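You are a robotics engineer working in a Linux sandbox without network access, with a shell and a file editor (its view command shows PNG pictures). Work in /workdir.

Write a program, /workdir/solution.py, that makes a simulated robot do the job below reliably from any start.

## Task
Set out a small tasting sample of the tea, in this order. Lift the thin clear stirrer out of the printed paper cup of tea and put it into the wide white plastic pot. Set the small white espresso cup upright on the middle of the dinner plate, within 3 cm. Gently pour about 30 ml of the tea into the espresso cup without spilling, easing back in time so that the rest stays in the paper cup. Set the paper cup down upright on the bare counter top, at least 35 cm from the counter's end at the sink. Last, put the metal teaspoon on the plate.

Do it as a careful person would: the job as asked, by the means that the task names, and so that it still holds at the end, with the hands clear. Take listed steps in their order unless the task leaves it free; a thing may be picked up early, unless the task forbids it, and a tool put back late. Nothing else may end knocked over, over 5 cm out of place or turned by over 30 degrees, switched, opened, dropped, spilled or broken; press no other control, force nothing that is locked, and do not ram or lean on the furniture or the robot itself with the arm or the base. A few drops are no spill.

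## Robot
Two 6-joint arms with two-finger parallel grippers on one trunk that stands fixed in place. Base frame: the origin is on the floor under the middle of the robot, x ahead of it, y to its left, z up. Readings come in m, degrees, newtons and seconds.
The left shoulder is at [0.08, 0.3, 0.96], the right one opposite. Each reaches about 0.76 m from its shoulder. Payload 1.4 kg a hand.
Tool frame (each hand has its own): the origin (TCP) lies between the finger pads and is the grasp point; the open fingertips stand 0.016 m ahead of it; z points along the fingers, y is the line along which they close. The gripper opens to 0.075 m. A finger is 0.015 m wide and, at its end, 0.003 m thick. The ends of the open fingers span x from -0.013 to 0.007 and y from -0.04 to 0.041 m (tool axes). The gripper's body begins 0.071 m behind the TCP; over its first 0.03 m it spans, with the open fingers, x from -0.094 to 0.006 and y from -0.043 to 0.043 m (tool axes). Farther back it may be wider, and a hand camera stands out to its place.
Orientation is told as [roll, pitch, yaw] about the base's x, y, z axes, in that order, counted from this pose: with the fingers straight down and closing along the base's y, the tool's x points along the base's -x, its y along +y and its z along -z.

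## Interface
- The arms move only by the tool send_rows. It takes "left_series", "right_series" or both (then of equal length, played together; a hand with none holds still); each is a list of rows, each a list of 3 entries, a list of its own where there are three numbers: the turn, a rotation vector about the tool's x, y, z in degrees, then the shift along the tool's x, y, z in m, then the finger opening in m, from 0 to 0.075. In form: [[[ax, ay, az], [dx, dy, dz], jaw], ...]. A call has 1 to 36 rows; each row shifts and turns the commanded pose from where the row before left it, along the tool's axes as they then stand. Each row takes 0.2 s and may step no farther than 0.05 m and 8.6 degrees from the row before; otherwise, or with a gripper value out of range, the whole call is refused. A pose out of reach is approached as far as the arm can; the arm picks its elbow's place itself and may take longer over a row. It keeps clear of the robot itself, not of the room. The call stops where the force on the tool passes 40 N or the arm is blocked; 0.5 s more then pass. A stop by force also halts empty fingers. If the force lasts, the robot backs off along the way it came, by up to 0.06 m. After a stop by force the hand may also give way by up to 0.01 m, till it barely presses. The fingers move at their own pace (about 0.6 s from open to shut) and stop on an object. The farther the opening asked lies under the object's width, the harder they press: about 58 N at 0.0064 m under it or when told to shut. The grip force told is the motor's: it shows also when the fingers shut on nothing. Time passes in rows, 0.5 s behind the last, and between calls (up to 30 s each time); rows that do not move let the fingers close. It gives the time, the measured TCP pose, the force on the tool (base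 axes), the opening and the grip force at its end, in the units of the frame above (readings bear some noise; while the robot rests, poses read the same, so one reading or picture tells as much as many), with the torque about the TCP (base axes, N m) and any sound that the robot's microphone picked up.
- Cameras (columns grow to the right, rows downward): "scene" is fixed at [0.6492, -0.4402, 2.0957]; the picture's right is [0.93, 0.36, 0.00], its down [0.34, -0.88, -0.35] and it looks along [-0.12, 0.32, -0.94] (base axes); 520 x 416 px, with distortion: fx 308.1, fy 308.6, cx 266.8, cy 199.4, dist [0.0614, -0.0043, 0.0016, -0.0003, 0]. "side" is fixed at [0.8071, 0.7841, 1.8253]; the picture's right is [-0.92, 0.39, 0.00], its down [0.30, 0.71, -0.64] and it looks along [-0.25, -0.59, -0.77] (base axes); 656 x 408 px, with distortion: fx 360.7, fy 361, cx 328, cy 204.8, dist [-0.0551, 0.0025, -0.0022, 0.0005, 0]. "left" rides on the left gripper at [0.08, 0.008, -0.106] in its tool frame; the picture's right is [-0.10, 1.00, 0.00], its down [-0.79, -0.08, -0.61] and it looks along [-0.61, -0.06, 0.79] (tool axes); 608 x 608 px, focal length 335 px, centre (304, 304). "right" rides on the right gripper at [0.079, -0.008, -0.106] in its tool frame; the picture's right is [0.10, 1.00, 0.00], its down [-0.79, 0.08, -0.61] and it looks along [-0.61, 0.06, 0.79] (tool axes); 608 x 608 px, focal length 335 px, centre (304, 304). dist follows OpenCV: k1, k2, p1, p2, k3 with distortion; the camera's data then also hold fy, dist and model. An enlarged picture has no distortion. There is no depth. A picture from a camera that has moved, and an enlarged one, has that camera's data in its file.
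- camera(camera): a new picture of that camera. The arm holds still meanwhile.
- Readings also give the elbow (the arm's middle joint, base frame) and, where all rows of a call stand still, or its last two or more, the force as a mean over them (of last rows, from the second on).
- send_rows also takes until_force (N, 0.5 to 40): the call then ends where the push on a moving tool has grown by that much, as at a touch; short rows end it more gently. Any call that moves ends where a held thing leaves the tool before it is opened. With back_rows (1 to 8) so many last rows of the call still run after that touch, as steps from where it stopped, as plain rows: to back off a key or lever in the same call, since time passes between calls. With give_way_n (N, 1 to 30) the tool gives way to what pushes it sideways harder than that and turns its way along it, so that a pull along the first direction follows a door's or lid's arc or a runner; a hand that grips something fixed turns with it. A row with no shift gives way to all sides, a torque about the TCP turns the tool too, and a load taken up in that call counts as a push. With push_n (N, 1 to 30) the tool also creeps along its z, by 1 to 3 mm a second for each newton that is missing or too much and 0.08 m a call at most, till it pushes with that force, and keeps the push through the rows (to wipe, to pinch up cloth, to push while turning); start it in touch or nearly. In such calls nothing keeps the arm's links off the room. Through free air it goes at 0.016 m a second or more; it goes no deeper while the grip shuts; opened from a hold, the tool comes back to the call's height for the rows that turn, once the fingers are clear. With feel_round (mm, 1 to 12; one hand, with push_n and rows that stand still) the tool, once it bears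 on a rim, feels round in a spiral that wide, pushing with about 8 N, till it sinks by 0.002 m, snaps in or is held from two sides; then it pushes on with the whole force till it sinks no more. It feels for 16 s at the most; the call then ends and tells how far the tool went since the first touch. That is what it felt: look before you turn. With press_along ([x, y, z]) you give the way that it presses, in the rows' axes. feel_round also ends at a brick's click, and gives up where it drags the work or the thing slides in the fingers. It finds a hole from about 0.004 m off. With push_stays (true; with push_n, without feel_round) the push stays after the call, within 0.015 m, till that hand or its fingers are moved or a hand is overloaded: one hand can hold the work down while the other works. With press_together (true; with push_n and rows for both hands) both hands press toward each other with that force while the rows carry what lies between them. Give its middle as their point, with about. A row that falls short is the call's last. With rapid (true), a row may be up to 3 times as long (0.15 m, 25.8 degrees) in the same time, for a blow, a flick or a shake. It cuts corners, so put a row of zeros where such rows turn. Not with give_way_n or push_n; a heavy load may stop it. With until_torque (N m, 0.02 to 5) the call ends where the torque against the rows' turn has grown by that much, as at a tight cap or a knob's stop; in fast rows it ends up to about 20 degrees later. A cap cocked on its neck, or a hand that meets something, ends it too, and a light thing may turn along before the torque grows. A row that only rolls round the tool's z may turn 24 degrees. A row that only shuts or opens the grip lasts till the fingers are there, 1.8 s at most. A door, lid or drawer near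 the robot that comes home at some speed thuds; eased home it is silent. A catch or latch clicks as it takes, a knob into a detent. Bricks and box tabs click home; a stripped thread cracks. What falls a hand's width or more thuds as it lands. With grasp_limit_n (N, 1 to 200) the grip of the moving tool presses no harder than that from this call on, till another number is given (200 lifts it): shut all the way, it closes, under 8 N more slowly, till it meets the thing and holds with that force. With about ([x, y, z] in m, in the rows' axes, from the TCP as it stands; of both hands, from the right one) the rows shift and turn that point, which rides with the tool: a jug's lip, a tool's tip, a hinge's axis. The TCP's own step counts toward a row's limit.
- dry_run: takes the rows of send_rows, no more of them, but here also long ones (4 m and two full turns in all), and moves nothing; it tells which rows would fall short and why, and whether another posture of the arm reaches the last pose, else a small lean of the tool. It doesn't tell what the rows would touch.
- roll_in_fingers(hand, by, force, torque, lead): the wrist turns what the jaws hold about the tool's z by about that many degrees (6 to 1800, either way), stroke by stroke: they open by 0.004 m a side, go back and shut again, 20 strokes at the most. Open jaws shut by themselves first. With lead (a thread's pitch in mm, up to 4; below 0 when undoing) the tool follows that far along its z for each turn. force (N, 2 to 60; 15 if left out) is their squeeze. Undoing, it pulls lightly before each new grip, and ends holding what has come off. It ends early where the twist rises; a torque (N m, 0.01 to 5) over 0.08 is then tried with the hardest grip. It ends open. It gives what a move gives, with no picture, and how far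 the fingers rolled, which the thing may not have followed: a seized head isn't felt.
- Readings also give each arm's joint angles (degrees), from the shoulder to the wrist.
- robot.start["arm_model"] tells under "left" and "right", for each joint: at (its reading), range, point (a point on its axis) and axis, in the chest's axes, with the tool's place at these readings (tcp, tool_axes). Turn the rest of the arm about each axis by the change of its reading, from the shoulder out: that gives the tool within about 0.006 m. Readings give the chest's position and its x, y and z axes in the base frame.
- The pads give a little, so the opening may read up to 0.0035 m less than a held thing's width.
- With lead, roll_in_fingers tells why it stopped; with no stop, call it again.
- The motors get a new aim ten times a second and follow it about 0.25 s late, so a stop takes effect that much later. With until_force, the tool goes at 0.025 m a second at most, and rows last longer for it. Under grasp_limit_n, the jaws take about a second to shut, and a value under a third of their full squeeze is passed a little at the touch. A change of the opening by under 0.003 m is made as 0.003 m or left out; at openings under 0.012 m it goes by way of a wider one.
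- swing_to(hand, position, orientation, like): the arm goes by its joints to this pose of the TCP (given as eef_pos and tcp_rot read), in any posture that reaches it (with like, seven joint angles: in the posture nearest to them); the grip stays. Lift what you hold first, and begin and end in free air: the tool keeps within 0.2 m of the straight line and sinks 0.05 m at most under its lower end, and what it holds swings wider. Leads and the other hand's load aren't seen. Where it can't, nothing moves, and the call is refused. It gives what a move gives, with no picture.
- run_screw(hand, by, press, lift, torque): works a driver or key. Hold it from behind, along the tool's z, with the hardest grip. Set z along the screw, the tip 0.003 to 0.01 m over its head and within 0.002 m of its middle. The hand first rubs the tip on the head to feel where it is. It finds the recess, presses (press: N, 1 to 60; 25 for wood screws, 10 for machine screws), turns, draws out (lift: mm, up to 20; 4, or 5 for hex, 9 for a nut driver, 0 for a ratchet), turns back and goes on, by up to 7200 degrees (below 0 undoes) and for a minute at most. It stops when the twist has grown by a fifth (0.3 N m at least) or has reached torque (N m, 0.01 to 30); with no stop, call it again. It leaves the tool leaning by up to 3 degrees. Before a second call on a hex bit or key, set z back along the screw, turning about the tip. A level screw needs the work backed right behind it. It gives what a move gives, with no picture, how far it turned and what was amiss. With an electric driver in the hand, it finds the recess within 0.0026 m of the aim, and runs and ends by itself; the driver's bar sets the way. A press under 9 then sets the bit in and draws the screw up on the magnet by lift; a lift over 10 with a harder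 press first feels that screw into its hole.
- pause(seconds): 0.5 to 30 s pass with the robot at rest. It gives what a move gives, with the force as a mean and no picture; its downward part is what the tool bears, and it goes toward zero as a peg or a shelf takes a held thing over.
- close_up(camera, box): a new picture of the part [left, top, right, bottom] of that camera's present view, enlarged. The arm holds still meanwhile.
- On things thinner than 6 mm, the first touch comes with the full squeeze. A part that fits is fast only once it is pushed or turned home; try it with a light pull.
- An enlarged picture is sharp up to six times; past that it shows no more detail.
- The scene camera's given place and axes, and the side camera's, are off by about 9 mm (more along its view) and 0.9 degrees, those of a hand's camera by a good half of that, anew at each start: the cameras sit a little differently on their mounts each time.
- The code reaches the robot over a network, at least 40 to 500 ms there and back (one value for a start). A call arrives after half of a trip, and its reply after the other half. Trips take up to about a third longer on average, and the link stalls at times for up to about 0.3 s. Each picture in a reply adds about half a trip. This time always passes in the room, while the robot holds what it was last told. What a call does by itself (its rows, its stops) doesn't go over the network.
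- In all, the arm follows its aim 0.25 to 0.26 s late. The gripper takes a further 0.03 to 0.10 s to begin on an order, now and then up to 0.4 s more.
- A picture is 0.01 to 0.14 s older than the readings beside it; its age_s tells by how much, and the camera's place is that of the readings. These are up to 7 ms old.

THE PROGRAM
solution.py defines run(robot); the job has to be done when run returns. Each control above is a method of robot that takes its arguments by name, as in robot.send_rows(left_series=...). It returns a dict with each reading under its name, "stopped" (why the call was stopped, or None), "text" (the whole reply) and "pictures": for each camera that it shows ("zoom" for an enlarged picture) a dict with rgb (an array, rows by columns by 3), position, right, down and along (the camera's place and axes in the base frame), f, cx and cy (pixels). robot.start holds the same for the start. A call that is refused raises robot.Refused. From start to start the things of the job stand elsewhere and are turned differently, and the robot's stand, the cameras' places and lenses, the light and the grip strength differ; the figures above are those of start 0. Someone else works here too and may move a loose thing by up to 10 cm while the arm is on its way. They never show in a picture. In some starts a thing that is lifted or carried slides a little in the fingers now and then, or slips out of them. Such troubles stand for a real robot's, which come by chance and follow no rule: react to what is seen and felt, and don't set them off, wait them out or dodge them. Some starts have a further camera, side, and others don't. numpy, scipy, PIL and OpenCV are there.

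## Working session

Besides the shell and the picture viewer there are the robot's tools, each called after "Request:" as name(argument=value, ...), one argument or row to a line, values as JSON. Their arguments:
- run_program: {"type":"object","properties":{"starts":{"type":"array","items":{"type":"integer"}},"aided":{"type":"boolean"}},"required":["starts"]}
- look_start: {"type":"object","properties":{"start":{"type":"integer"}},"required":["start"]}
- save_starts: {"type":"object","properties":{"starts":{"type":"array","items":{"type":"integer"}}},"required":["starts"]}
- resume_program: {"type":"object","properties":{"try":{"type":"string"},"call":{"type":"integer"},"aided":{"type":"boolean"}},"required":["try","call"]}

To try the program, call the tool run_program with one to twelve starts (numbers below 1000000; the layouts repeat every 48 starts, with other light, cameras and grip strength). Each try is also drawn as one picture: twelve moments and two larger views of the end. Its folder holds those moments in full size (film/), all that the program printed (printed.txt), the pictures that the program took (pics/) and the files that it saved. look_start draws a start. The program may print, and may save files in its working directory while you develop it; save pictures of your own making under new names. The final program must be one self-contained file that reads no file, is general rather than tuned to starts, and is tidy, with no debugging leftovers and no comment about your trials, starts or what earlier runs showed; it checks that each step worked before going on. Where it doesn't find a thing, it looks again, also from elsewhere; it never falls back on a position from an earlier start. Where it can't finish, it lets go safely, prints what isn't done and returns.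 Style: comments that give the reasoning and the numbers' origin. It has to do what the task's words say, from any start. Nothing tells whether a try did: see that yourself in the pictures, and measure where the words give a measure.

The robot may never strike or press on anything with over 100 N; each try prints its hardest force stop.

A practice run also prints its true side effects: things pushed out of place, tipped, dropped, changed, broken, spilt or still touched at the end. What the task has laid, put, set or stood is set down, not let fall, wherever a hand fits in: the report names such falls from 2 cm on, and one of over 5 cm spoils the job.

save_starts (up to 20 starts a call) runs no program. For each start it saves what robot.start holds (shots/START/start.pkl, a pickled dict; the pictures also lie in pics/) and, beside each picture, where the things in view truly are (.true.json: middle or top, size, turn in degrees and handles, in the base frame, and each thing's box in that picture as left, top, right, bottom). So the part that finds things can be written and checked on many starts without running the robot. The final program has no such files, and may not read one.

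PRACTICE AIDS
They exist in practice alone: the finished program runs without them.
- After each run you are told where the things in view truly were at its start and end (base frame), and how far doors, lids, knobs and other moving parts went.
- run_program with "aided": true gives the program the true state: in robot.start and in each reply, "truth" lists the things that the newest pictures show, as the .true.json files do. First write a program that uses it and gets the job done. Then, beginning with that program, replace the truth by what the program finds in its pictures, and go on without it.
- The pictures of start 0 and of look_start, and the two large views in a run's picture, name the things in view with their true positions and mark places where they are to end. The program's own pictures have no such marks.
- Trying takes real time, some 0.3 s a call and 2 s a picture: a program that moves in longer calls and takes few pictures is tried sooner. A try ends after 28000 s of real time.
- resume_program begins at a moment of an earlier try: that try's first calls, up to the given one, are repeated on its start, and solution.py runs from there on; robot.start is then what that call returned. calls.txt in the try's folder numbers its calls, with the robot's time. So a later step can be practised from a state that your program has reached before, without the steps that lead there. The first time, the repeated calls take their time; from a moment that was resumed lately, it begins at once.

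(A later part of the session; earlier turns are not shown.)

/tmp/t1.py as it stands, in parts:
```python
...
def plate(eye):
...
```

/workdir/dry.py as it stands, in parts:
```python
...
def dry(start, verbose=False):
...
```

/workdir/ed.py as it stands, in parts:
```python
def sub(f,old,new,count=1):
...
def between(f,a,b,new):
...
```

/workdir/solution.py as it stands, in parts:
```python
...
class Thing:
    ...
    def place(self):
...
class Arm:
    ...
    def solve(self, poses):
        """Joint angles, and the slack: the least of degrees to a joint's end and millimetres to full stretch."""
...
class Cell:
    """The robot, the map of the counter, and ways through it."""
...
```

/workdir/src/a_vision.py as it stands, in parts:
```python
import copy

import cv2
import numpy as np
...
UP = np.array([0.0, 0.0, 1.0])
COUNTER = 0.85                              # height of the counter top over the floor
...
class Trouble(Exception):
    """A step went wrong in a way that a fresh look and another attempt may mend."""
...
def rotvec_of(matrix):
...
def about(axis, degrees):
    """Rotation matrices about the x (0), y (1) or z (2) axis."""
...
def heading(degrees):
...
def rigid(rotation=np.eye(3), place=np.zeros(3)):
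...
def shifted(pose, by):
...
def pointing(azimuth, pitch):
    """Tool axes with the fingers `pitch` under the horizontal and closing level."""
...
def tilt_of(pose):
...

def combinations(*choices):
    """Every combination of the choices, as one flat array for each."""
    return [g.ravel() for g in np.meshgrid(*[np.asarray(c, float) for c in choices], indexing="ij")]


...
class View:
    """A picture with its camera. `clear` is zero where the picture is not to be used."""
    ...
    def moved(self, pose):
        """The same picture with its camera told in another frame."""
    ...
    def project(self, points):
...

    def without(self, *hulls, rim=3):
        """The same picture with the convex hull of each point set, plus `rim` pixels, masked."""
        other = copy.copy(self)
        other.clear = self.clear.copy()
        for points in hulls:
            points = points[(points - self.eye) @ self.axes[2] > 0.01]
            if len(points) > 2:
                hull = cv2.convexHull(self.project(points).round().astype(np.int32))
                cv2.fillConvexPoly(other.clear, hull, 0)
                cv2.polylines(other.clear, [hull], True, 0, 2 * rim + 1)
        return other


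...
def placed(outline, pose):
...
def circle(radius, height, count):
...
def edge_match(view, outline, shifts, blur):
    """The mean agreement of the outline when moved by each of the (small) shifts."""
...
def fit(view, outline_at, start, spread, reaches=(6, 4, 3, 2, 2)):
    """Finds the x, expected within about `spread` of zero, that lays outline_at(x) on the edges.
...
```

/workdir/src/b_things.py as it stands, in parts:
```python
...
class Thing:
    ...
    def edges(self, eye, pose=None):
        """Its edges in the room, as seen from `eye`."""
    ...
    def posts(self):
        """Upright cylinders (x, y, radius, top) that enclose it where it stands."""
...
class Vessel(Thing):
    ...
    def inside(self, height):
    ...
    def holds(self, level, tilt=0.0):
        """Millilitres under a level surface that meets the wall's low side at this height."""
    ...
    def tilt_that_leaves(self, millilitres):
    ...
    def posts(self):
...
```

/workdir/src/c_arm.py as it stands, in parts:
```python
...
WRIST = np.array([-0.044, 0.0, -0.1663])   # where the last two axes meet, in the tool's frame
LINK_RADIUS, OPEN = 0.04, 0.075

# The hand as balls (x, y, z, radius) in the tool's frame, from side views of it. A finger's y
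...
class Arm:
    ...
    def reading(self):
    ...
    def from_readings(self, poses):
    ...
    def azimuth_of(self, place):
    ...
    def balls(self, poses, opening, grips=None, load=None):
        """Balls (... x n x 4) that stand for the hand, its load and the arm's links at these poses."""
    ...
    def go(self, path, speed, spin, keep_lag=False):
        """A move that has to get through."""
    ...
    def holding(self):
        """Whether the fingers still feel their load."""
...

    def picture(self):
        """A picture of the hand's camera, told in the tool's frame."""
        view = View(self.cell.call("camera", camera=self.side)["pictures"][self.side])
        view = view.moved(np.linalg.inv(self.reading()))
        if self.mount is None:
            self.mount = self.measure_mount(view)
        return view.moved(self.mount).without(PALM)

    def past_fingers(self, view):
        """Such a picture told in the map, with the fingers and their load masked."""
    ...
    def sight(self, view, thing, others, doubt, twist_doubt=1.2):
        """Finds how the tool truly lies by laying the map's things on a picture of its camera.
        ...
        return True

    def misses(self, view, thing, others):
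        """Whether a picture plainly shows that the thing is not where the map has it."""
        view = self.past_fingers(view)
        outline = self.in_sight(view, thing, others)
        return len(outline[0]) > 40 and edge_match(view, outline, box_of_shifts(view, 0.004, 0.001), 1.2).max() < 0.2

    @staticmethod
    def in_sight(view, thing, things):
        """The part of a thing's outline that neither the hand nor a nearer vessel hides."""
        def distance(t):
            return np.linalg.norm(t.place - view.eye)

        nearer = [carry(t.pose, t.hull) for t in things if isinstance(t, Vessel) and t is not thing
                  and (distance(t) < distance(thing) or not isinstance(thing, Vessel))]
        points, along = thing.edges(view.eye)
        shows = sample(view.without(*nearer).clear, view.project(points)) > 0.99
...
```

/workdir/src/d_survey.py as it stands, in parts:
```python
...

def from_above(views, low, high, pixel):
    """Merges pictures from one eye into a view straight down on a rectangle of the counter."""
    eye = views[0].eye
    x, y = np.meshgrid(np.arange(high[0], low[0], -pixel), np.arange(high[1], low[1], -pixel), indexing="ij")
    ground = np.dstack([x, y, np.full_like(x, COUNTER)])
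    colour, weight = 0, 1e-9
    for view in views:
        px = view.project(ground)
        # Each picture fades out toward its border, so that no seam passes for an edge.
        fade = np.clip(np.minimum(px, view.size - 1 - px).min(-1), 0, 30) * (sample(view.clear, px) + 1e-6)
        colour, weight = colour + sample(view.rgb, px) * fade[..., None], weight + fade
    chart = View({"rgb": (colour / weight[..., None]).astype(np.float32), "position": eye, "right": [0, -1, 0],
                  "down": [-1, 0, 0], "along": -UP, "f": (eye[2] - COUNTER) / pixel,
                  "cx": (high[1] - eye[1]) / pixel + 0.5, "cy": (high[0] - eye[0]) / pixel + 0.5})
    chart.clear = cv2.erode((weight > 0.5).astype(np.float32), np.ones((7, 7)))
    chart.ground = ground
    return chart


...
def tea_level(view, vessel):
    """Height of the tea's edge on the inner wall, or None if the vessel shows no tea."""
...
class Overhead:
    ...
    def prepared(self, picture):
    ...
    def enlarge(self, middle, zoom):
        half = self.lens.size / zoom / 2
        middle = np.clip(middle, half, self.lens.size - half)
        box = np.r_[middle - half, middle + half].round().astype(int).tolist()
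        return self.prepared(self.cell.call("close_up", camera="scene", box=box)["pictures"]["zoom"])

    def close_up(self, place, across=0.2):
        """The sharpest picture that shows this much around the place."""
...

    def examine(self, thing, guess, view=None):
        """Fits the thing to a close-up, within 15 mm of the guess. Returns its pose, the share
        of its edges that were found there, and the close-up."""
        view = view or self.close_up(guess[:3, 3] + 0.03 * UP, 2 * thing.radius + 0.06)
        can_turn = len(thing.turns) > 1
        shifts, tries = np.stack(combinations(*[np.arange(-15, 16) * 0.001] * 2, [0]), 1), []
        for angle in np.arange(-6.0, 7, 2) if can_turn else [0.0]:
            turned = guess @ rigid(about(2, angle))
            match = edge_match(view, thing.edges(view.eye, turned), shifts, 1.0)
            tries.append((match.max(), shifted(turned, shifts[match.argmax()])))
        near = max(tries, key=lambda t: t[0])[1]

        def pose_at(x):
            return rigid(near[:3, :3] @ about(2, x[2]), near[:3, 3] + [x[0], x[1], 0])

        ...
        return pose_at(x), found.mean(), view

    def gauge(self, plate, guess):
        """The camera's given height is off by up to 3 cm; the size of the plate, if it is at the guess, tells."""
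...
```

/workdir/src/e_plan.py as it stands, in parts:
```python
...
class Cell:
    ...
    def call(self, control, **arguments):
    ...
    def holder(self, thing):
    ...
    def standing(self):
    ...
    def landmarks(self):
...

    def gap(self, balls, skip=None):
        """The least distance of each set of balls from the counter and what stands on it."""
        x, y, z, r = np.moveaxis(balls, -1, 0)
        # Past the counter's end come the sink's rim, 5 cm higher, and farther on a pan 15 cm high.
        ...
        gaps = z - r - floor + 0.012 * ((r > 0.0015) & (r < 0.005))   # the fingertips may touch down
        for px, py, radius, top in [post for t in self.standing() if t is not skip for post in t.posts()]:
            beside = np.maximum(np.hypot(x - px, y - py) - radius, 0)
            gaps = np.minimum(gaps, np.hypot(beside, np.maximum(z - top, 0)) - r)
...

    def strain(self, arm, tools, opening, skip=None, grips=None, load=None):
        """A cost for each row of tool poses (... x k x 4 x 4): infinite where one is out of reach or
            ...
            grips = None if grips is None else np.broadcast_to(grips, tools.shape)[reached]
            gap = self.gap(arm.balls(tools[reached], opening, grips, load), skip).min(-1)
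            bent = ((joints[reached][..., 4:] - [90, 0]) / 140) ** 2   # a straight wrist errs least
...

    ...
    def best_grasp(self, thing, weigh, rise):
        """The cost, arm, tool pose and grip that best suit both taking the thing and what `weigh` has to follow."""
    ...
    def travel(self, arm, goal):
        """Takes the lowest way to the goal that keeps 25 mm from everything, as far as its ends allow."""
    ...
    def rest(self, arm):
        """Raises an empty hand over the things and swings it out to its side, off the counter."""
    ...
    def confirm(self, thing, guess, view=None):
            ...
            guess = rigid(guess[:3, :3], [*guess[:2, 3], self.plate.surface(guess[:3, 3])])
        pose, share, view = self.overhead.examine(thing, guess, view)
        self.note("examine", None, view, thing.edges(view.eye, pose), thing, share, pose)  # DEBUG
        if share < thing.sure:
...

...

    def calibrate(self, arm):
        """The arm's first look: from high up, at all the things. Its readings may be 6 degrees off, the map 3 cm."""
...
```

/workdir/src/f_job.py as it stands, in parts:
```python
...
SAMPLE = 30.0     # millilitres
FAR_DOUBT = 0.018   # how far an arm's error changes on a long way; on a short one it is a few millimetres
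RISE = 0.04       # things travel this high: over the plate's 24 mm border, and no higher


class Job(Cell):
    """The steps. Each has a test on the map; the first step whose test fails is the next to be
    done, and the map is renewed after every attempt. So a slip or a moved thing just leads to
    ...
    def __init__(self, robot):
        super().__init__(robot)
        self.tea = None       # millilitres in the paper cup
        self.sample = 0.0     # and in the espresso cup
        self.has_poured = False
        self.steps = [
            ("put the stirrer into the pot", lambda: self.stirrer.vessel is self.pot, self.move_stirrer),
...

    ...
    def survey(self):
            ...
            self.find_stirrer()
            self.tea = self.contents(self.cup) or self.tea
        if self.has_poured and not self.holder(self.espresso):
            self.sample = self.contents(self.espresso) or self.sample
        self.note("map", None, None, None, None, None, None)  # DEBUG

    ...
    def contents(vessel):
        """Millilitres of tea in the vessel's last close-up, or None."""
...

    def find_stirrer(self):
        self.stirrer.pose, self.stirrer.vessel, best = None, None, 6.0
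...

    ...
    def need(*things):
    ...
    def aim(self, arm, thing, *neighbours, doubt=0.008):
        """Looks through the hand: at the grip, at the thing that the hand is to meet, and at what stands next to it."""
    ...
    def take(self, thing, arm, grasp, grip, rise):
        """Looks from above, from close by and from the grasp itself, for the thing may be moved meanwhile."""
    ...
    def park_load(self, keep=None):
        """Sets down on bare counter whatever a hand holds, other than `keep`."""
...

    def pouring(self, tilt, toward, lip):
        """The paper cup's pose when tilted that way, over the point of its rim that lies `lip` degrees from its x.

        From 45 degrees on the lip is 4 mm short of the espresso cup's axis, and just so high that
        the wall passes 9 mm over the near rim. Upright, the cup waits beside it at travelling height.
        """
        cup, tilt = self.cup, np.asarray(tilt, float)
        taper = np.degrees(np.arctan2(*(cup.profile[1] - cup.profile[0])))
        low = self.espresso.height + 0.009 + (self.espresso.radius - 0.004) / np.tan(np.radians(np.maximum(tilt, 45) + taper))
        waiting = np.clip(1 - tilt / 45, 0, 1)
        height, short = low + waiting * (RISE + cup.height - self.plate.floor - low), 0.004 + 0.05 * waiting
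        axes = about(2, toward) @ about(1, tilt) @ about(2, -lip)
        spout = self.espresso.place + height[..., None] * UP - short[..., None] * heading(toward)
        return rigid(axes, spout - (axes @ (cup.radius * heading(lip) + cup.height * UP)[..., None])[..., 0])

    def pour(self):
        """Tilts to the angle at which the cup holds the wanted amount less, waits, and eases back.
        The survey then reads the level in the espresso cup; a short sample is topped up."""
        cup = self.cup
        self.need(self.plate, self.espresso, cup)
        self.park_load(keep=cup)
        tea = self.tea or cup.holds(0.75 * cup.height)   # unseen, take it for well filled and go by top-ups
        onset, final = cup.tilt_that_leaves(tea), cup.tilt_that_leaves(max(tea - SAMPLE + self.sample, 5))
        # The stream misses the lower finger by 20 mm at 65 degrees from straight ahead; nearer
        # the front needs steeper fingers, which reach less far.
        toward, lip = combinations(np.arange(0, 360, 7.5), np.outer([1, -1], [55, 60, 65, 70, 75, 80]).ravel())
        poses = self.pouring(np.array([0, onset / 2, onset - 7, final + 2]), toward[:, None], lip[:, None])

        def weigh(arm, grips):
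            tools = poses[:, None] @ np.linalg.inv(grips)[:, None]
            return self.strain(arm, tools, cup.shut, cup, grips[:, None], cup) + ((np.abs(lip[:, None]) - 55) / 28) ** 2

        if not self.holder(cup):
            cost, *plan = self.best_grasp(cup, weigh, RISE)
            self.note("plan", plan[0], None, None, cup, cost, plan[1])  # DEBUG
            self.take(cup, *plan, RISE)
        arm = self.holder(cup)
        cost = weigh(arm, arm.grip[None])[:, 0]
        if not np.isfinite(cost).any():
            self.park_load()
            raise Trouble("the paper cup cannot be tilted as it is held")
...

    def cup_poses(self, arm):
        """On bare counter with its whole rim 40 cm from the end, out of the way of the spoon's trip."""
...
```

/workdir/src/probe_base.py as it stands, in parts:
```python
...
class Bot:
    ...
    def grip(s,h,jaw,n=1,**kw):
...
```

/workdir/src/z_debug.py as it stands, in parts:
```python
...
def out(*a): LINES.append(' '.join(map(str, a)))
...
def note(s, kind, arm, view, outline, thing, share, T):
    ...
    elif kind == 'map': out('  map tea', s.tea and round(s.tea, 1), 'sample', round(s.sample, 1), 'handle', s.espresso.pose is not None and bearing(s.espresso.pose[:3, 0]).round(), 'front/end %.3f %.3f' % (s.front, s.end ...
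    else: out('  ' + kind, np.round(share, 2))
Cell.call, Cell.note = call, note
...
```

```bash
cd /workdir && cat src/p4.py; cat build.py ed.py; cat dry.py; grep -n -i "probe\|lip\|tilt" runs/010_start1/trace.txt | head -40; grep -n -i "probe\|lip\|tilt" runs/010_start9/trace.txt | head -40
```

```text
def probe(job):
    job.first_survey()
    job.move_stirrer(); job.survey()
    angle = np.arange(0, 360, 6.)
    spot = np.array([0.43, -0.06, COUNTER])
    job.move(job.espresso, rigid(about(2, angle), spot), 0 * angle); job.survey()
    R, Lf = job.arms
    job.calibrate(Lf); job.rest(Lf)
    cup, esp = job.cup, job.espresso
    az = R.azimuth_of(esp.place); way = (az - 60, -60.)
    def weigh(arm, grips):
        poses = job.pouring(np.array([0, 30, 50, 70.]), *way)[None]
        tools = poses[:, None] @ np.linalg.inv(grips)[:, None]
        return job.strain(arm, tools, cup.shut, cup, grips[:, None], cup) + 100 * (arm is Lf)
    cost, *plan = job.best_grasp(cup, weigh, RISE)
    job.take(cup, *plan, RISE)
    def tools(*t): return job.pouring(t, *way) @ np.linalg.inv(R.grip)
    job.travel(R, tools(0)[0]); job.aim(R, esp, doubt=FAR_DOUBT)
    side = way[0] + 90
    a, p, d = combinations(np.arange(-30, 31, 5), [20, 25, 30], [0.13, 0.15])
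    poses = rigid(pointing(side + 180 + a, p), esp.place + d[:, None] * heading(side + 0.5 * a) + 0.10 * UP)
    cost = job.strain(Lf, poses[:, None], OPEN) + np.abs(a) / 30
    print('left', cost.min(), a[cost.argmin()], p[cost.argmin()], d[cost.argmin()])
    job.travel(Lf, poses[cost.argmin()])
    v = Lf.picture(); Lf.sight(v, esp, [esp], 0.02)
    def tilt_now(): return tilt_of(R.pose @ R.grip)
    def tip(to, spin): R.go(np.concatenate([R.pose[None], tools(*np.linspace(tilt_now(), to, 6)[1:])]), 0.08, spin)
    onset = cup.tilt_that_leaves(job.tea); print('onset', onset, job.tea)
    tip(onset - 7, 14); job.aim(R, None); R.settle(tools(onset - 7)[0], 0.003, 2)
    v = Lf.past_fingers(Lf.picture()); u = v.project(esp.place + 0.06 * UP - 0.02 * heading(way[0]))
    u = np.clip(u, 100, 508); box = [int(x) for x in np.r_[u - 100, u + 100]]
    def film(n):
        for k in range(n):
            r = job.call('close_up', camera='left', box=box)
            lip = carry(R.pose @ R.grip, (cup.radius * heading(way[1]) + cup.height * UP)[None])[0] - esp.place
            print(' film', len(LOG) - 1, r.get('time_s'), 'tilt %.1f' % tilt_now(), 'lip along %.4f high %.4f' % (lip @ heading(way[0]), lip[2] - esp.height))
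    film(1)
    tip(onset - 1, 3); film(2)
    tip(onset + 1, 3); film(3)
    tip(onset + 4, 3); film(6)
    job.call('pause', seconds=1.0); film(2)
    tip(onset + 9, 25); film(8)
    job.call('pause', seconds=1.0); film(2)
    tip(onset + 12, 1.2); film(4)
    tip(onset - 10, 20); film(2); tip(0, 18)
    job.rest(Lf); job.park_load(); job.has_poured = True; job.survey()
_run = lambda robot: probe(Job(robot))
import glob,sys
final=len(sys.argv)>1 and sys.argv[1]=='final'
s=''.join(open(f).read() for f in sorted(glob.glob('src/[a-g]_*.py')))
if final: s=''.join(l for l in s.splitlines(True) if '# DEBUG' not in l)
else: s+=open('src/z_debug.py').read()
open('solution.py','w').write(s); print(len(s.splitlines()),'lines')
def sub(f,old,new,count=1):
    f='src/'+f; s=open(f).read(); assert s.count(old)>=1,(f,old[:60]); assert count==0 or s.count(old)==count,(f,old[:60],s.count(old)); open(f,'w').write(s.replace(old,new))
def between(f,a,b,new):
    f='src/'+f; s=open(f).read(); i=s.index(a); j=s.index(b,i) if b else len(s); open(f,'w').write(s[:i]+new+s[j:])
"""dry run of the job's planning on a kinematic fake, with the truth in place of the pictures"""
import sys, time, traceback, numpy as np, importlib
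import tools, fake
import solution as S
from solution import *
S.print=lambda *a: S.out(*a)
def dry(start, verbose=False):
    S.LINES.clear(); S.LOG.clear()
    T=tools.truth(start); rb=fake.Fake(start); job=S.Job(rb)
    def pos(n): t=T[n]; return np.array(t.get('centre',t.get('top')))
    cup=pos('paper cup'); 
    ey=T['espresso cup']['yaw']
    job.plate.pose=rigid(place=[*pos('dinner plate')[:2],.85]); job.pot.pose=rigid(place=[*pos('plastic pot')[:2],.85]); job.cup.pose=rigid(place=[*cup[:2],.85])
    job.espresso.pose=rigid(about(2,ey),[*(pos('espresso cup')-.01*heading(ey))[:2],.85])
    if 'teaspoon' in T: job.spoon.pose=rigid(about(2,T['teaspoon']['yaw']),[*pos('teaspoon')[:2],.85])
    else: return 'nospoon'
    job.stirrer.pose=rigid(about(2,-38.)@about(1,28.),job.cup.place+[0,0,.005]-.02*heading(-38.)); job.stirrer.vessel=job.cup
    for t in job.standing(): t.seen=True
    job.tea=75.
    chart=job.overhead.chart(); job.front,job.end=counter_edges(chart,job.plate)
    room=bare_room(chart,job.front,job.end); job.bare=np.dstack([chart.ground[...,:2],room])[::8,::8].reshape(-1,3)
    job.locate=lambda *a,**k:None
    end=job.end; job.end=-9.
    job.aim=lambda *a,**k:None
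    def find():
        if np.linalg.norm((job.stirrer.place-job.pot.place)[:2])<.04: job.stirrer.vessel=job.pot
    def survey():
        loaded=next((a for a in job.arms if a.load is not None),None)
        for a in job.arms:
            if a is not loaded: job.rest(a)
        if loaded is None: find()
        else: job.step_aside(loaded,job.pot if loaded.load is job.stirrer else job.plate,.03)
        job.sample=75-job.tea
    job.survey=survey
    def cal(arm):
        if arm.usual: return
        middle=np.mean([t.place for t in job.landmarks()],axis=0); arm.jaw=OPEN
        job.travel(arm,arm.facing(arm.azimuth_of(middle),.36,COUNTER+.25,48)); arm.usual=arm.offset,arm.twist
    job.calibrate=cal
    def first():
        for a in job.arms: job.rest(a)
        job.end=end; job.calibrate(job.arms[0])
    job.first_survey=first
    for a in job.arms:
        a.sight=lambda *x:True; a.picture=lambda:None
        a.holding=lambda a=a:a.load is not None
        a.touch_down=lambda goal,a=a:a.slide(goal,.04)
    t0=time.time(); res='ok'
    try: job.work()
    except Exception as e: res=traceback.format_exc() if not isinstance(e,Trouble) else str(e)
    info=[l.strip() for l in S.LINES if l.startswith(('  plan','While','  pour'))]
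    if verbose: print('\n'.join(S.LINES))
    return '%s | sim %.0f s, %d calls, cpu %.0f s\n     '%(res,rb.r['time_s'],rb.calls,time.time()-t0)+'\n     '.join(info)
print=S._print
if __name__=='__main__':
    ss=[int(a) for a in sys.argv[1:]]
    for s in ss or [s for s in tools.starts() if s<48]: print(s,dry(s,len(ss)==1),flush=True)
105: film 98 None tilt 50.9 lip along -0.0036 high 0.0263
107: film 100 None tilt 56.1 lip along -0.0057 high 0.0187
108: film 101 None tilt 56.1 lip along -0.0057 high 0.0187
110: film 103 None tilt 58.2 lip along -0.0068 high 0.0183
111: film 104 None tilt 58.2 lip along -0.0068 high 0.0183
112: film 105 None tilt 58.2 lip along -0.0068 high 0.0183
114: film 107 None tilt 61.4 lip along -0.0061 high 0.0165
115: film 108 None tilt 61.4 lip along -0.0061 high 0.0165
116: film 109 None tilt 61.4 lip along -0.0061 high 0.0165
117: film 110 None tilt 61.4 lip along -0.0061 high 0.0165
118: film 111 None tilt 61.4 lip along -0.0061 high 0.0165
119: film 112 None tilt 61.4 lip along -0.0061 high 0.0165
120: film 114 None tilt 61.4 lip along -0.0060 high 0.0167
121: film 115 None tilt 61.4 lip along -0.0060 high 0.0167
123: film 117 None tilt 66.2 lip along -0.0057 high 0.0147
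124: film 118 None tilt 66.2 lip along -0.0057 high 0.0147
125: film 119 None tilt 66.2 lip along -0.0057 high 0.0147
126: film 120 None tilt 66.2 lip along -0.0057 high 0.0147
127: film 121 None tilt 66.2 lip along -0.0057 high 0.0147
128: film 122 None tilt 66.2 lip along -0.0057 high 0.0147
129: film 123 None tilt 66.2 lip along -0.0057 high 0.0147
130: film 124 None tilt 66.2 lip along -0.0057 high 0.0147
131: film 126 None tilt 66.2 lip along -0.0053 high 0.0149
132: film 127 None tilt 66.2 lip along -0.0053 high 0.0149
134: film 129 None tilt 69.2 lip along -0.0059 high 0.0138
135: film 130 None tilt 69.2 lip along -0.0059 high 0.0138
136: film 131 None tilt 69.2 lip along -0.0059 high 0.0138
137: film 132 None tilt 69.2 lip along -0.0059 high 0.0138
139: film 134 None tilt 49.0 lip along -0.0048 high 0.0220
140: film 135 None tilt 49.0 lip along -0.0048 high 0.0220
102: film 95 None tilt 50.5 lip along -0.0043 high 0.0240
104: film 97 None tilt 55.7 lip along -0.0046 high 0.0205
105: film 98 None tilt 55.7 lip along -0.0046 high 0.0205
107: film 100 None tilt 57.8 lip along -0.0040 high 0.0195
108: film 101 None tilt 57.8 lip along -0.0040 high 0.0195
109: film 102 None tilt 57.8 lip along -0.0040 high 0.0195
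111: film 104 None tilt 60.8 lip along -0.0047 high 0.0175
112: film 105 None tilt 60.8 lip along -0.0047 high 0.0175
113: film 106 None tilt 60.8 lip along -0.0047 high 0.0175
114: film 107 None tilt 60.8 lip along -0.0047 high 0.0175
115: film 108 None tilt 60.8 lip along -0.0047 high 0.0175
116: film 109 None tilt 60.8 lip along -0.0047 high 0.0175
117: film 111 None tilt 60.8 lip along -0.0043 high 0.0177
118: film 112 None tilt 60.8 lip along -0.0043 high 0.0177
120: film 114 None tilt 65.7 lip along -0.0032 high 0.0163
121: film 115 None tilt 65.7 lip along -0.0032 high 0.0163
122: film 116 None tilt 65.7 lip along -0.0032 high 0.0163
123: film 117 None tilt 65.7 lip along -0.0032 high 0.0163
124: film 118 None tilt 65.7 lip along -0.0032 high 0.0163
125: film 119 None tilt 65.7 lip along -0.0032 high 0.0163
126: film 120 None tilt 65.7 lip along -0.0032 high 0.0163
127: film 121 None tilt 65.7 lip along -0.0032 high 0.0163
128: film 123 None tilt 65.7 lip along -0.0030 high 0.0163
129: film 124 None tilt 65.7 lip along -0.0030 high 0.0163
131: film 126 None tilt 69.0 lip along -0.0045 high 0.0140
132: film 127 None tilt 69.0 lip along -0.0045 high 0.0140
133: film 128 None tilt 69.0 lip along -0.0045 high 0.0140
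134: film 129 None tilt 69.0 lip along -0.0045 high 0.0140
136: film 131 None tilt 49.0 lip along -0.0054 high 0.0225
137: film 132 None tilt 49.0 lip along -0.0054 high 0.0225
```

```bash
cd /workdir && cat > t.py <<'EOF'
from ed import *
# ---- examine as a free function
between('d_survey.py', '    def examine(self, thing, guess, view=None):', '    def gauge(self', '')
sub('d_survey.py', 'def from_above(views', '''def examine(view, thing, guess):
    """Fits a standing thing to a close-up, within 15 mm of the guess. Returns its pose and the
    share of its edges that were found there."""
    can_turn = len(thing.turns) > 1
    shifts, tries = np.stack(combinations(*[np.arange(-15, 16) * 0.001] * 2, [0]), 1), []
    for angle in np.arange(-6.0, 7, 2) if can_turn else [0.0]:
        turned = guess @ rigid(about(2, angle))
        match = edge_match(view, thing.edges(view.eye, turned), shifts, 1.0)
        tries.append((match.max(), shifted(turned, shifts[match.argmax()])))
    near = max(tries, key=lambda t: t[0])[1]

    def pose_at(x):
        return rigid(near[:3, :3] @ about(2, x[2]), near[:3, 3] + [x[0], x[1], 0])

    own = placed(thing.edges(view.eye, near), np.linalg.inv(near))
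    x, found, _ = fit(view, lambda x: placed(own, pose_at(x)), np.zeros(3),
                      [0.005, 0.005, 3 if can_turn else 1e-3], (3, 2, 2))
    return pose_at(x), found.mean()


def from_above(views''')
sub('e_plan.py', '''        pose, share, view = self.overhead.examine(thing, guess, view)
''', '''        view = view or self.overhead.close_up(guess[:3, 3] + 0.03 * UP, 2 * thing.radius + 0.06)
        pose, share = examine(view, thing, guess)
''')
# ---- hand close-ups
sub('c_arm.py', '''    def picture(self):
        """A picture of the hand's camera, told in the tool's frame."""
        view = View(self.cell.call("camera", camera=self.side)["pictures"][self.side])
        view = view.moved(np.linalg.inv(self.reading()))
''', '''    def picture(self, box=None):
        """A picture of the hand's camera, or a part of it enlarged, told in the tool's frame."""
        if box is None:
            view = View(self.cell.call("camera", camera=self.side)["pictures"][self.side])
        else:
            view = View(self.cell.call("close_up", camera=self.side, box=box)["pictures"]["zoom"])
        view = view.moved(np.linalg.inv(self.reading()))
''')
sub('c_arm.py', 'LINK_RADIUS, OPEN = 0.04, 0.075\n', 'CAMERA = np.array([0.08, 0.0, -0.106])      # it looks at the TCP, 38 degrees off the fingers\nLINK_RADIUS, OPEN = 0.04, 0.075\n')
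sub('a_vision.py', '''    def without(self, *hulls, rim=3):''', '''    def box(self, middle, zoom):
        """The part of the picture around a pixel that is to be enlarged so many times."""
        half = self.size / zoom / 2
        middle = np.clip(middle, half, self.size - half)
        return np.r_[middle - half, middle + half].round().astype(int).tolist()

    def without(self, *hulls, rim=3):''')
sub('d_survey.py', '''        half = self.lens.size / zoom / 2
        middle = np.clip(middle, half, self.lens.size - half)
        box = np.r_[middle - half, middle + half].round().astype(int).tolist()
        return self.prepared(self.cell.call("close_up", camera="scene", box=box)["pictures"]["zoom"])
''', '''        reply = self.cell.call("close_up", camera="scene", box=self.lens.box(middle, zoom))
        return self.prepared(reply["pictures"]["zoom"])
''')
# ---- the other arm as an obstacle
sub('e_plan.py', '''    def gap(self, balls, skip=None):
        """The least distance of each set of balls from the counter and what stands on it."""
''', '''    def gap(self, arm, balls, skip=None):
        """The least distance of each set of this arm's balls from the counter and what stands or is held over it."""
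''')
sub('e_plan.py', '''        for px, py, radius, top in [post for t in self.standing() if t is not skip for post in t.posts()]:
''', '''        posts = [post for t in self.standing() if t is not skip for post in t.posts()]
        posts += [(*ball[:2], ball[3] + 0.03, ball[2] + ball[3] + 0.03) for ball in self.in_the_way(arm)]
        for px, py, radius, top in posts:
''')
sub('e_plan.py', '''    def gap(self, arm''', '''    def in_the_way(self, arm):
        """The other arm's balls, if it has a load; an empty one is parked."""
        return [ball for other in self.arms if other is not arm and other.load is not None
                for ball in other.balls(other.pose, other.jaw, other.grip)]

    def gap(self, arm''')
sub('e_plan.py', 'self.gap(arm.balls(', 'self.gap(arm, arm.balls(', 2)
sub('e_plan.py', '''    def calibrate(self, arm):''', '''    def lookout(self, arm, place):
        """The cost and tool pose from which the hand's camera best looks down on the place, at about 50 degrees."""
        aside, slope, distance = combinations(np.arange(-60, 61, 10), np.arange(42, 63, 4), np.arange(0.26, 0.63, 0.04))
        azimuth = arm.azimuth_of(place) + aside
        back = about(2, azimuth) @ about(1, slope) @ [-1.0, 0, 0]
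        axes = pointing(azimuth, slope + 18)   # that puts the place 20 degrees under the fingers
        tools = rigid(axes, place + distance[:, None] * back - axes @ CAMERA)
        cost = self.strain(arm, tools[:, None], OPEN) + ((slope - 52) / 15) ** 2 + distance
        for *middle, radius in self.in_the_way(arm):
            cost[np.linalg.norm(np.cross(middle - place, back), axis=1) < radius + 0.04] = np.inf
        cost[(tools[:, 0, 3] > self.front + 0.3) | (tools[:, 2, 3] < COUNTER + 0.15)] = np.inf   # clutter
        return cost.min(), arm, tools[cost.argmin()]

    def look_into(self, vessel):
        """A close-up of the vessel from aslant, through an empty hand, and the vessel as it lies in it; or None."""
        mouth = vessel.place + (vessel.height - 0.02) * UP
        cost, arm, tool = min((self.lookout(arm, mouth) for arm in self.arms if arm.load is None), key=lambda t: t[0])
        if np.isinf(cost):
            return None
        self.note("lookout", arm, None, None, vessel, (cost, *tool[:3, 3]), None)  # DEBUG
        self.travel(arm, tool)
        view, seen, share = arm.picture(), copy.copy(vessel), 0
        if any(arm.sight(view, thing, self.landmarks(), 0.05, 3.0) for thing in self.landmarks()):
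            view = arm.past_fingers(view)
            zoom = np.linalg.norm(mouth - view.eye) / view.focal[0] / 0.0004   # the shapes are true to 0.5 mm
            seen.view = arm.past_fingers(arm.picture(view.box(view.project(mouth), zoom)))
            seen.pose, share = examine(seen.view, vessel, vessel.pose)
            self.note("examine", None, seen.view, seen.edges(seen.view.eye), vessel, share, seen.pose)  # DEBUG
        self.rest(arm)
        return seen if share > vessel.sure else None

    def calibrate(self, arm):''')

# ---- pour
between('f_job.py', '    def pouring(self', '    def cup_poses(self', '''    def pouring(self, tilt, toward, lip):
        """The paper cup's pose when tilted that way, over the point of its rim that lies `lip` degrees from its x.

        A brisk stream falls straight, but a thin one clings to the wall and drops off up to 25 mm
        behind the lip. So from 45 degrees on the lip is 13 mm past the espresso cup's axis, and
        just so high that the wall clears the near rim by 20 mm, of which the arm's sag takes up
        to 8. Upright, the cup waits beside it at travelling height.
        """
        cup, tilt = self.cup, np.asarray(tilt, float)
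        taper = np.degrees(np.arctan2(*(cup.profile[1] - cup.profile[0])))
        drop = (self.espresso.radius + 0.013) / np.tan(np.radians(np.maximum(tilt, 45) + taper))
        low, waiting = self.espresso.height + 0.02 + drop, np.clip(1 - tilt / 45, 0, 1)
        height, past = low + waiting * (RISE + cup.height - self.plate.floor - low), 0.013 - 0.067 * waiting
        axes = about(2, toward) @ about(1, tilt) @ about(2, -lip)
        spout = self.espresso.place + height[..., None] * UP + past[..., None] * heading(toward)
        return rigid(axes, spout - (axes @ (cup.radius * heading(lip) + cup.height * UP)[..., None])[..., 0])

    def pour(self):
        """One stage of the pour: tilts to an angle, waits till the flow has died down and eases back.

        A degree is worth 4 ml, and the tilt is known to 3 degrees only. So the first stage aims
        short, the survey reads what it gave, and the next goes on from the same angle of the hand.
        """
        cup = self.cup
        self.need(self.plate, self.espresso, cup)
        self.park_load(keep=cup)
        if not self.holder(cup):
            # Unseen, take it for well filled: then the stages can only fall short.
            self.tea, self.last_stage = (self.contents(cup) or cup.holds(0.7 * cup.height)) + self.sample, None

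        def tilt_for(sample):
            return cup.tilt_that_leaves(max(self.tea - sample, 5))

        onset, final = tilt_for(self.sample), tilt_for(SAMPLE)
        # The stream misses the lower finger by 20 mm at 65 degrees from straight ahead; nearer
        # the front needs steeper fingers, which reach less far.
        toward, lip = combinations(np.arange(0, 360, 7.5), np.outer([1, -1], [55, 60, 65, 70, 75, 80]).ravel())
        poses = self.pouring(np.array([0, onset / 2, onset - 7, final + 2]), toward[:, None], lip[:, None])

        def weigh(arm, grips):
            tools = poses[:, None] @ np.linalg.inv(grips)[:, None]
            return self.strain(arm, tools, cup.shut, cup, grips[:, None], cup) + ((np.abs(lip[:, None]) - 55) / 28) ** 2

        if not self.holder(cup):
            cost, *plan = self.best_grasp(cup, weigh, RISE)
            self.note("plan", plan[0], None, None, cup, cost, plan[1])  # DEBUG
            self.take(cup, *plan, RISE)
        arm = self.holder(cup)
        cost = weigh(arm, arm.grip[None])[:, 0]
        if not np.isfinite(cost).any():
            self.park_load()
            raise Trouble("the paper cup cannot be tilted as it is held")
        if self.last_stage and not np.isfinite(cost[self.last_stage.way]):
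            self.last_stage = None
        way = self.last_stage.way if self.last_stage else cost.argmin()

        def tools(*tilts):
            return self.pouring(tilts, toward[way], lip[way]) @ np.linalg.inv(arm.grip)

        def tip(to, spin):
            tilts = np.linspace(tilt_of(arm.pose @ arm.grip), to, 6)[1:]
            arm.go(np.concatenate([arm.pose[None], tools(*tilts)]), 0.08, spin)

        self.note("pour", arm, None, None, cup, (self.tea, onset, final, toward[way], lip[way], cost.min()), None)  # DEBUG
        self.travel(arm, tools(0)[0])
        self.aim(arm, self.plate, self.espresso, doubt=FAR_DOUBT)
        try:
            tip(onset - 7, 14)
            self.aim(arm, self.plate, self.espresso)
            error, wanted = 0.0, SAMPLE - 0.45 * (SAMPLE - self.sample)
            if self.last_stage and turn_between(self.last_stage.grip, arm.grip) < 3:   # else the cup has slid
                error = tilt_of(arm.from_readings(self.last_stage.command) @ arm.grip) - onset
                wanted = SAMPLE if self.sample > 3 else wanted   # with no flow yet, the error may be larger still
            self.unread = True
            tip(tilt_for(wanted) + error, 5)
            self.last_stage = Stage(way, arm.command, arm.grip)
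            self.note("tilt", arm, None, None, cup, (wanted, error, tilt_for(wanted) + error, tilt_of(arm.pose @ arm.grip)), None)  # DEBUG
            self.call("pause", seconds=2.5)
        finally:
            if arm.holding():
                tip(min(tilt_of(arm.pose @ arm.grip), onset - 10), 10)
                tip(0, 18)

''')
sub('a_vision.py', 'def combinations(', '''def turn_between(a, b):
    return np.degrees(np.linalg.norm(rotvec_of(a[:3, :3].T @ b[:3, :3])))


def combinations(''')
sub('a_vision.py', 'import copy\n', 'import copy\nfrom collections import namedtuple\n')
sub('f_job.py', '''and no higher

''', '''and no higher

Stage = namedtuple("Stage", "way command grip")   # of the pour, at its deepest tilt

''')
sub('f_job.py', '''        self.tea = None       # millilitres in the paper cup
        self.sample = 0.0     # and in the espresso cup
        self.has_poured = False
''', '''        self.tea = None          # millilitres in all,
        self.sample = 0.0        # and of them in the espresso cup
        self.unread = False      # whether tea may have flowed since that was read
        self.last_stage = None   # of the pour, while the paper cup stays in the same hand
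''')
sub('f_job.py', '''            self.tea = self.contents(self.cup) or self.tea
        if self.has_poured and not self.holder(self.espresso):
            self.sample = self.contents(self.espresso) or self.sample
''', '''        if self.unread and self.espresso.seen:
            self.sample, self.unread = self.contents(self.espresso), False
''')
between('f_job.py', '    @staticmethod\n    def contents', '    def find_stirrer', '''    def contents(self, vessel):
        """Millilitres of tea in a standing vessel. A view from aslant tells the level best; the
        scene camera's from above also shows a little tea on the floor."""
        for seen in filter(None, (self.look_into(vessel), vessel)):
            level = tea_level(seen.view, seen)
            self.note("level", None, seen.view, level and placed(circle(seen.inside(level), level, 60), rigid(place=seen.place)), seen, (level or 0, level and vessel.holds(level) or 0, seen is vessel), None)  # DEBUG
            if level and seen is not vessel: self.note("overhead level", None, None, None, None, vessel.holds(tea_level(vessel.view, vessel) or 0.003), None)  # DEBUG
            if level:
                return vessel.holds(level)
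        return 0.0

''')
sub('z_debug.py', "else: out('  ' + kind, np.round(share, 2))", "else: out('  %d ' % n + kind, np.round(share, 4 if kind == 'level' else 2))")
EOF
python t.py && python build.py && cat fake.py | head -70
```

```text
1772 lines
"""kinematic stand-in for the robot: catches exceptions and infeasible poses without pictures"""
import numpy as np, copy
from tools import *
class Fake:
    class Refused(Exception): pass
    def __init__(s,start):
        s.start=load(start); s.r={k:v for k,v in s.start.items() if k!='pictures'}; s.r['text']=''; s.rows=0; s.calls=0
    def send_rows(s,**kw):
        for h in ('left','right'):
            if h+'_series' not in kw: continue
            p,R=pose(s.r,h); rows=kw[h+'_series']; assert 1<=len(rows)<=36
            for a,d,j in rows:
                if np.linalg.norm(a)>8.6 or np.linalg.norm(d)>.05 or not 0<=j<=.075: raise s.Refused(str((a,d,j)))
                p=p+R@d; R=R@Rot.from_rotvec(a,degrees=True).as_matrix()
            s.r=dict(s.r); s.r[h+'_eef_pos']=p.round(5).tolist(); s.r[h+'_tcp_rot']=Rot.from_matrix(R@R0).as_euler('xyz',degrees=True).round(3).tolist(); s.r[h+'_gripper_width']=j
        s.r['time_s']+=.2*len(rows)+.8; s.calls+=1
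        return s.r
    def pause(s,seconds): return s.r
    def camera(s,camera): return {'pictures':{camera:s.start['pictures'][camera]},'stopped':None,'text':''}
    def close_up(s,camera,box): return {'pictures':{'zoom':s.start['pictures'][camera]},'stopped':None,'text':''}
```

```bash
cd /workdir && cat > t.py <<'EOF'
s=open('dry.py').read()
s=s.replace("        job.sample=75-job.tea\n","""        if job.unread: job.sample,job.unread=job.contents(job.espresso),False
""")
s=s.replace("    job.survey=survey\n","""    job.survey=survey
    def contents(v):
        job.look_into(v)
        return 70. if v is job.cup else 17. if job.sample==0 else 30.
    job.contents=contents
""")
s=s.replace("a.sight=lambda *x:True;","a.sight=lambda *x:False;")
s=s.replace("'While','  pour'))]","'While','  pour')) or 'lookout' in l or ' pour ' in l]")
open('dry.py','w').write(s)
EOF
python t.py; cat fmt.py; (python dry.py $(seq 0 2 47 | grep -v -x -e 2 -e 46) > dryA.txt 2>&1 &  python dry.py $(seq 1 2 47) > dryB.txt 2>&1; wait); cat dryA.txt dryB.txt | grep -v "plan" | head -330 | awk '/^[0-9]/{printf "\n%s ", $0; next} /lookout/{printf " L%s", $0; next} /pour/{printf " P%s", $NF; next} {print}' | sed 's/  */ /g' | cut -c1-260
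```

```text
import sys,re
t=sys.stdin.read()
t=t.replace('\n     ',' ; ').replace('plan ','').replace(' pitch','').replace('.0 ',' ').replace('espresso cup','esp').replace('paper cup','cup').replace('right','R').replace('left','L').replace('teaspoon','sp').replace('stirrer','st')
t=re.sub(r'(; While[^;\n]*)(\s*\1)+',r'\1 (rep)',t)
t=re.sub(r'75\.\s+57\.26\s+64\.8','',t)
print(re.sub(' +',' ',t))

0 ok | sim 169 s, 65 calls, cpu 2 s L 28 lookout [ 0.74 0.49 -0.47 1.05] P0.65] P0.65]
4 ok | sim 205 s, 76 calls, cpu 2 s P] P1.47]
6 ok | sim 173 s, 66 calls, cpu 2 s L 29 lookout [ 0.75 0.49 -0.47 1.05] P] P0.49]
8 ok | sim 174 s, 66 calls, cpu 2 s L 29 lookout [ 0.66 0.49 -0.43 1.05] P0.71] P]
10 ok | sim 173 s, 66 calls, cpu 2 s L 29 lookout [ 0.75 0.49 -0.47 1.05] P0.57] P0.56]
12 ok | sim 173 s, 66 calls, cpu 3 s L 29 lookout [ 0.63 0.49 -0.39 1.05] P0.33] P0.32]
14 ok | sim 171 s, 66 calls, cpu 2 s L 29 lookout [ 0.75 0.49 -0.47 1.05] P0.64] P0.63]
16 ok | sim 168 s, 65 calls, cpu 2 s L 28 lookout [ 1.07 0.46 -0.55 1.07] P0.52] P0.51]
18 ok | sim 176 s, 66 calls, cpu 3 s L 29 lookout [ 0.63 0.49 -0.39 1.05] P0.29] P0.29]
20 ok | sim 173 s, 66 calls, cpu 2 s L 29 lookout [ 0.63 0.49 -0.39 1.05] P0.64] P0.62]
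22 ok | sim 170 s, 66 calls, cpu 2 s L 29 lookout [ 0.74 0.49 -0.47 1.05] P0.46] P0.46]
24 ok | sim 172 s, 66 calls, cpu 2 s L 29 lookout [ 0.75 0.49 -0.47 1.05] P0.31] P0.31]
26 ok | sim 170 s, 66 calls, cpu 3 s L 29 lookout [ 0.75 0.49 -0.47 1.05] P0.29] P0.29]
28 ok | sim 213 s, 78 calls, cpu 3 s L 30 lookout [ 1.69 0.48 -0.1 1.09] P1.64] P1.61]
30 ok | sim 172 s, 66 calls, cpu 4 s L 29 lookout [ 0.63 0.49 -0.39 1.05] P0.29] P0.29]
32 ok | sim 188 s, 67 calls, cpu 2 s L 30 lookout [ 0.76 0.49 -0.12 1.05] P1.45] P1.43]
34 ok | sim 172 s, 66 calls, cpu 2 s L 29 lookout [ 0.75 0.49 -0.47 1.05] P] P0.97]
36 ok | sim 174 s, 66 calls, cpu 1 s L 29 lookout [ 0.63 0.49 -0.39 1.05] P1.16] P1.14]
38 ok | sim 178 s, 66 calls, cpu 1 s L 29 lookout [ 0.61 0.49 -0.34 1.05] P1.08] P1.06]
40 ok | sim 170 s, 66 calls, cpu 3 s L 29 lookout [ 0.75 0.49 -0.47 1.05] P0.33] P0.33]
42 ok | sim 174 s, 66 calls, cpu 2 s L 29 lookout [ 0.75 0.49 -0.47 1.05] P] P]
44 ok | sim 171 s, 66 calls, cpu 3 s L 29 lookout [ 0.63 0.49 -0.39 1.05] P0.33] P0.32]
1 ok | sim 173 s, 66 calls, cpu 3 s L 29 lookout [ 0.75 0.49 -0.47 1.05] P0.35] P0.35]
3 ok | sim 174 s, 66 calls, cpu 2 s L 29 lookout [ 0.75 0.49 -0.47 1.05] P0.53] P0.52]
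5 ok | sim 174 s, 66 calls, cpu 3 s L 29 lookout [ 0.66 0.49 -0.43 1.05] P0.36] P0.36]
7 ok | sim 172 s, 66 calls, cpu 3 s L 29 lookout [ 0.63 0.49 -0.39 1.05] P] P0.29]
9 ok | sim 172 s, 66 calls, cpu 3 s L 29 lookout [ 0.67 0.49 -0.43 1.05] P0.29] P0.29]
11 ok | sim 171 s, 66 calls, cpu 4 s L 29 lookout [ 0.63 0.49 -0.39 1.05] P0.29] P0.29]
13 ok | sim 172 s, 66 calls, cpu 3 s L 29 lookout [ 0.66 0.49 -0.43 1.05] P] P]
15 ok | sim 169 s, 66 calls, cpu 3 s L 29 lookout [ 0.74 0.49 -0.47 1.05] P0.31] P]
17 ok | sim 168 s, 66 calls, cpu 3 s L 29 lookout [ 0.75 0.49 -0.47 1.05] P0.29] P0.29]
19 ok | sim 214 s, 78 calls, cpu 3 s L 30 lookout [ 1.68 0.48 -0.1 1.09] P1.12] P1.09]
21 ok | sim 173 s, 66 calls, cpu 1 s L 29 lookout [ 0.63 0.49 -0.39 1.05] P1.32] P1.27]
23 ok | sim 179 s, 66 calls, cpu 2 s L 29 lookout [ 0.63 0.49 -0.39 1.05] P1.09] P1.08]
25 ok | sim 174 s, 66 calls, cpu 2 s L 29 lookout [ 0.63 0.49 -0.39 1.05] P1.25] P]
27 ok | sim 174 s, 66 calls, cpu 2 s L 29 lookout [ 0.74 0.49 -0.47 1.05] P0.47] P0.46]
29 ok | sim 174 s, 66 calls, cpu 2 s L 29 lookout [ 0.63 0.49 -0.39 1.05] P0.75] P0.74]
31 ok | sim 181 s, 66 calls, cpu 2 s L 29 lookout [ 0.63 0.49 -0.39 1.05] P0.37] P0.37]
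33 ok | sim 171 s, 66 calls, cpu 2 s L 29 lookout [ 0.66 0.49 -0.43 1.05] P0.59] P0.58]
35 ok | sim 173 s, 66 calls, cpu 3 s L 29 lookout [ 0.74 0.49 -0.47 1.05] P0.36] P0.36]
37 ok | sim 168 s, 66 calls, cpu 3 s L 29 lookout [ 1.07 0.46 -0.55 1.07] P0.34] P0.33]
39 ok | sim 172 s, 66 calls, cpu 3 s L 29 lookout [ 0.74 0.49 -0.47 1.05] P0.38] P0.37]
41 ok | sim 206 s, 77 calls, cpu 3 s L 29 lookout [ 0.74 0.49 -0.47 1.05] P1.37] P1.36]
43 ok | sim 176 s, 66 calls, cpu 2 s L 29 lookout [ 0.63 0.49 -0.39 1.05] P0.41] P0.41]
45 ok | sim 172 s, 66 calls, cpu 3 s L 29 lookout [ 0.75 0.49 -0.47 1.05] P0.33] P0.33]
47 ok | sim 171 s, 66 calls, cpu 3 s L 29 lookout [ 0.74 0.49 -0.47 1.05] P0.32] P0.32]
```

```bash
cd /workdir && cat > t.py <<'EOF'
import dry, sys, numpy as np
import solution as S
from solution import *
P=S._print
old=Cell.lookout
def lookout(self, arm, place):
    if self.holder(self.cup):
        aside, slope, distance = combinations(np.arange(-60, 61, 10), np.arange(34, 63, 4), np.arange(0.26, 0.8, 0.04))
        azimuth = arm.azimuth_of(place) + aside
        back = about(2, azimuth) @ about(1, slope) @ [-1.0, 0, 0]
        res=[]
        for under in (18,10,2):
            axes = pointing(azimuth, slope + under)
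            tools = rigid(axes, place + distance[:, None] * back - axes @ CAMERA)
            sl=arm.solve(tools)[1]>1
            c=np.isfinite(self.strain(arm, tools[:, None], OPEN))
            los=np.ones(len(c),bool)
            for *middle, radius in self.in_the_way(arm): los&=np.linalg.norm(np.cross(middle - place, back), axis=1) > radius + 0.04
            xx=tools[:,0,3]<self.front+.3
            m=lambda k: slope[k].max() if k.any() else 0
            res.append((m(sl),m(c),m(c&los),m(c&los&xx)))
        P('  ',arm.side,place.round(2),'front %.2f'%self.front,'dist %.2f'%np.linalg.norm((place-arm.root)[:2]),np.array(res).astype(int).tolist(), self.holder(self.cup).pose[:3,3].round(2))
        raise SystemExit
    return old(self,arm,place)
Cell.lookout=lookout
for s in [0,1,3,4,7,9,12,16,19,20,21,23,25,28,32,36,37,38,41]:
    P(s,end='')
    try: dry.dry(s)
    except SystemExit: pass
EOF
python t.py
```

```text
0   left [ 0.72 -0.25  0.89] front 0.32 dist 0.86 [[0, 0, 0, 0], [0, 0, 0, 0], [0, 0, 0, 0]] [ 0.63 -0.06  0.95]
1   left [ 0.68 -0.25  0.89] front 0.29 dist 0.83 [[0, 0, 0, 0], [0, 0, 0, 0], [0, 0, 0, 0]] [ 0.47 -0.08  0.95]
3   left [ 0.7  -0.19  0.89] front 0.33 dist 0.81 [[0, 0, 0, 0], [0, 0, 0, 0], [34, 34, 0, 0]] [ 0.61 -0.01  0.95]
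4   right [0.76 0.19 0.89] front 0.41 dist 0.85 [[0, 0, 0, 0], [0, 0, 0, 0], [0, 0, 0, 0]] [0.59 0.04 0.96]
7   left [ 0.64 -0.16  0.89] front 0.32 dist 0.74 [[34, 34, 34, 34], [34, 34, 34, 34], [38, 38, 38, 38]] [ 0.63 -0.35  0.95]
9   left [ 0.63 -0.18  0.89] front 0.31 dist 0.75 [[34, 34, 34, 34], [34, 34, 34, 34], [34, 34, 34, 34]] [ 0.61 -0.37  0.95]
12   left [ 0.65 -0.16  0.89] front 0.32 dist 0.75 [[34, 0, 0, 0], [34, 34, 0, 0], [34, 34, 0, 0]] [ 0.48 -0.04  0.95]
16   left [ 0.71 -0.31  0.89] front 0.34 dist 0.89 [[0, 0, 0, 0], [0, 0, 0, 0], [0, 0, 0, 0]] [ 0.65 -0.51  0.95]
19   right [0.74 0.24 0.89] front 0.35 dist 0.87 [[0, 0, 0, 0], [0, 0, 0, 0], [0, 0, 0, 0]] [0.68 0.44 0.95]
20   left [ 0.71 -0.17  0.89] front 0.29 dist 0.80 [[0, 0, 0, 0], [0, 0, 0, 0], [34, 34, 0, 0]] [ 0.56 -0.01  0.95]
21   left [ 0.73 -0.14  0.89] front 0.31 dist 0.80 [[0, 0, 0, 0], [0, 0, 0, 0], [34, 34, 34, 34]] [ 0.64 -0.29  0.95]
23   left [ 0.74 -0.15  0.89] front 0.28 dist 0.81 [[0, 0, 0, 0], [0, 0, 0, 0], [34, 34, 0, 0]] [0.62 0.03 0.96]
25   left [ 0.73 -0.15  0.89] front 0.34 dist 0.81 [[0, 0, 0, 0], [0, 0, 0, 0], [34, 34, 34, 34]] [ 0.62 -0.35  0.95]
28   right [0.76 0.21 0.89] front 0.35 dist 0.87 [[0, 0, 0, 0], [0, 0, 0, 0], [0, 0, 0, 0]] [0.71 0.42 0.96]
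32   right [0.76 0.17 0.89] front 0.32 dist 0.84 [[0, 0, 0, 0], [0, 0, 0, 0], [0, 0, 0, 0]] [0.66 0.32 0.96]
36   left [ 0.75 -0.16  0.89] front 0.33 dist 0.83 [[0, 0, 0, 0], [0, 0, 0, 0], [0, 0, 0, 0]] [ 0.55 -0.03  0.96]
37   left [ 0.67 -0.3   0.89] front 0.31 dist 0.86 [[0, 0, 0, 0], [0, 0, 0, 0], [0, 0, 0, 0]] [ 0.63 -0.11  0.95]
38   left [ 0.72 -0.07  0.89] front 0.30 dist 0.76 [[0, 0, 0, 0], [34, 34, 0, 0], [34, 34, 0, 0]] [0.58 0.09 0.96]
41   left [ 0.77 -0.26  0.89] front 0.30 dist 0.90 [[0, 0, 0, 0], [0, 0, 0, 0], [0, 0, 0, 0]] [ 0.65 -0.4   0.96]
```

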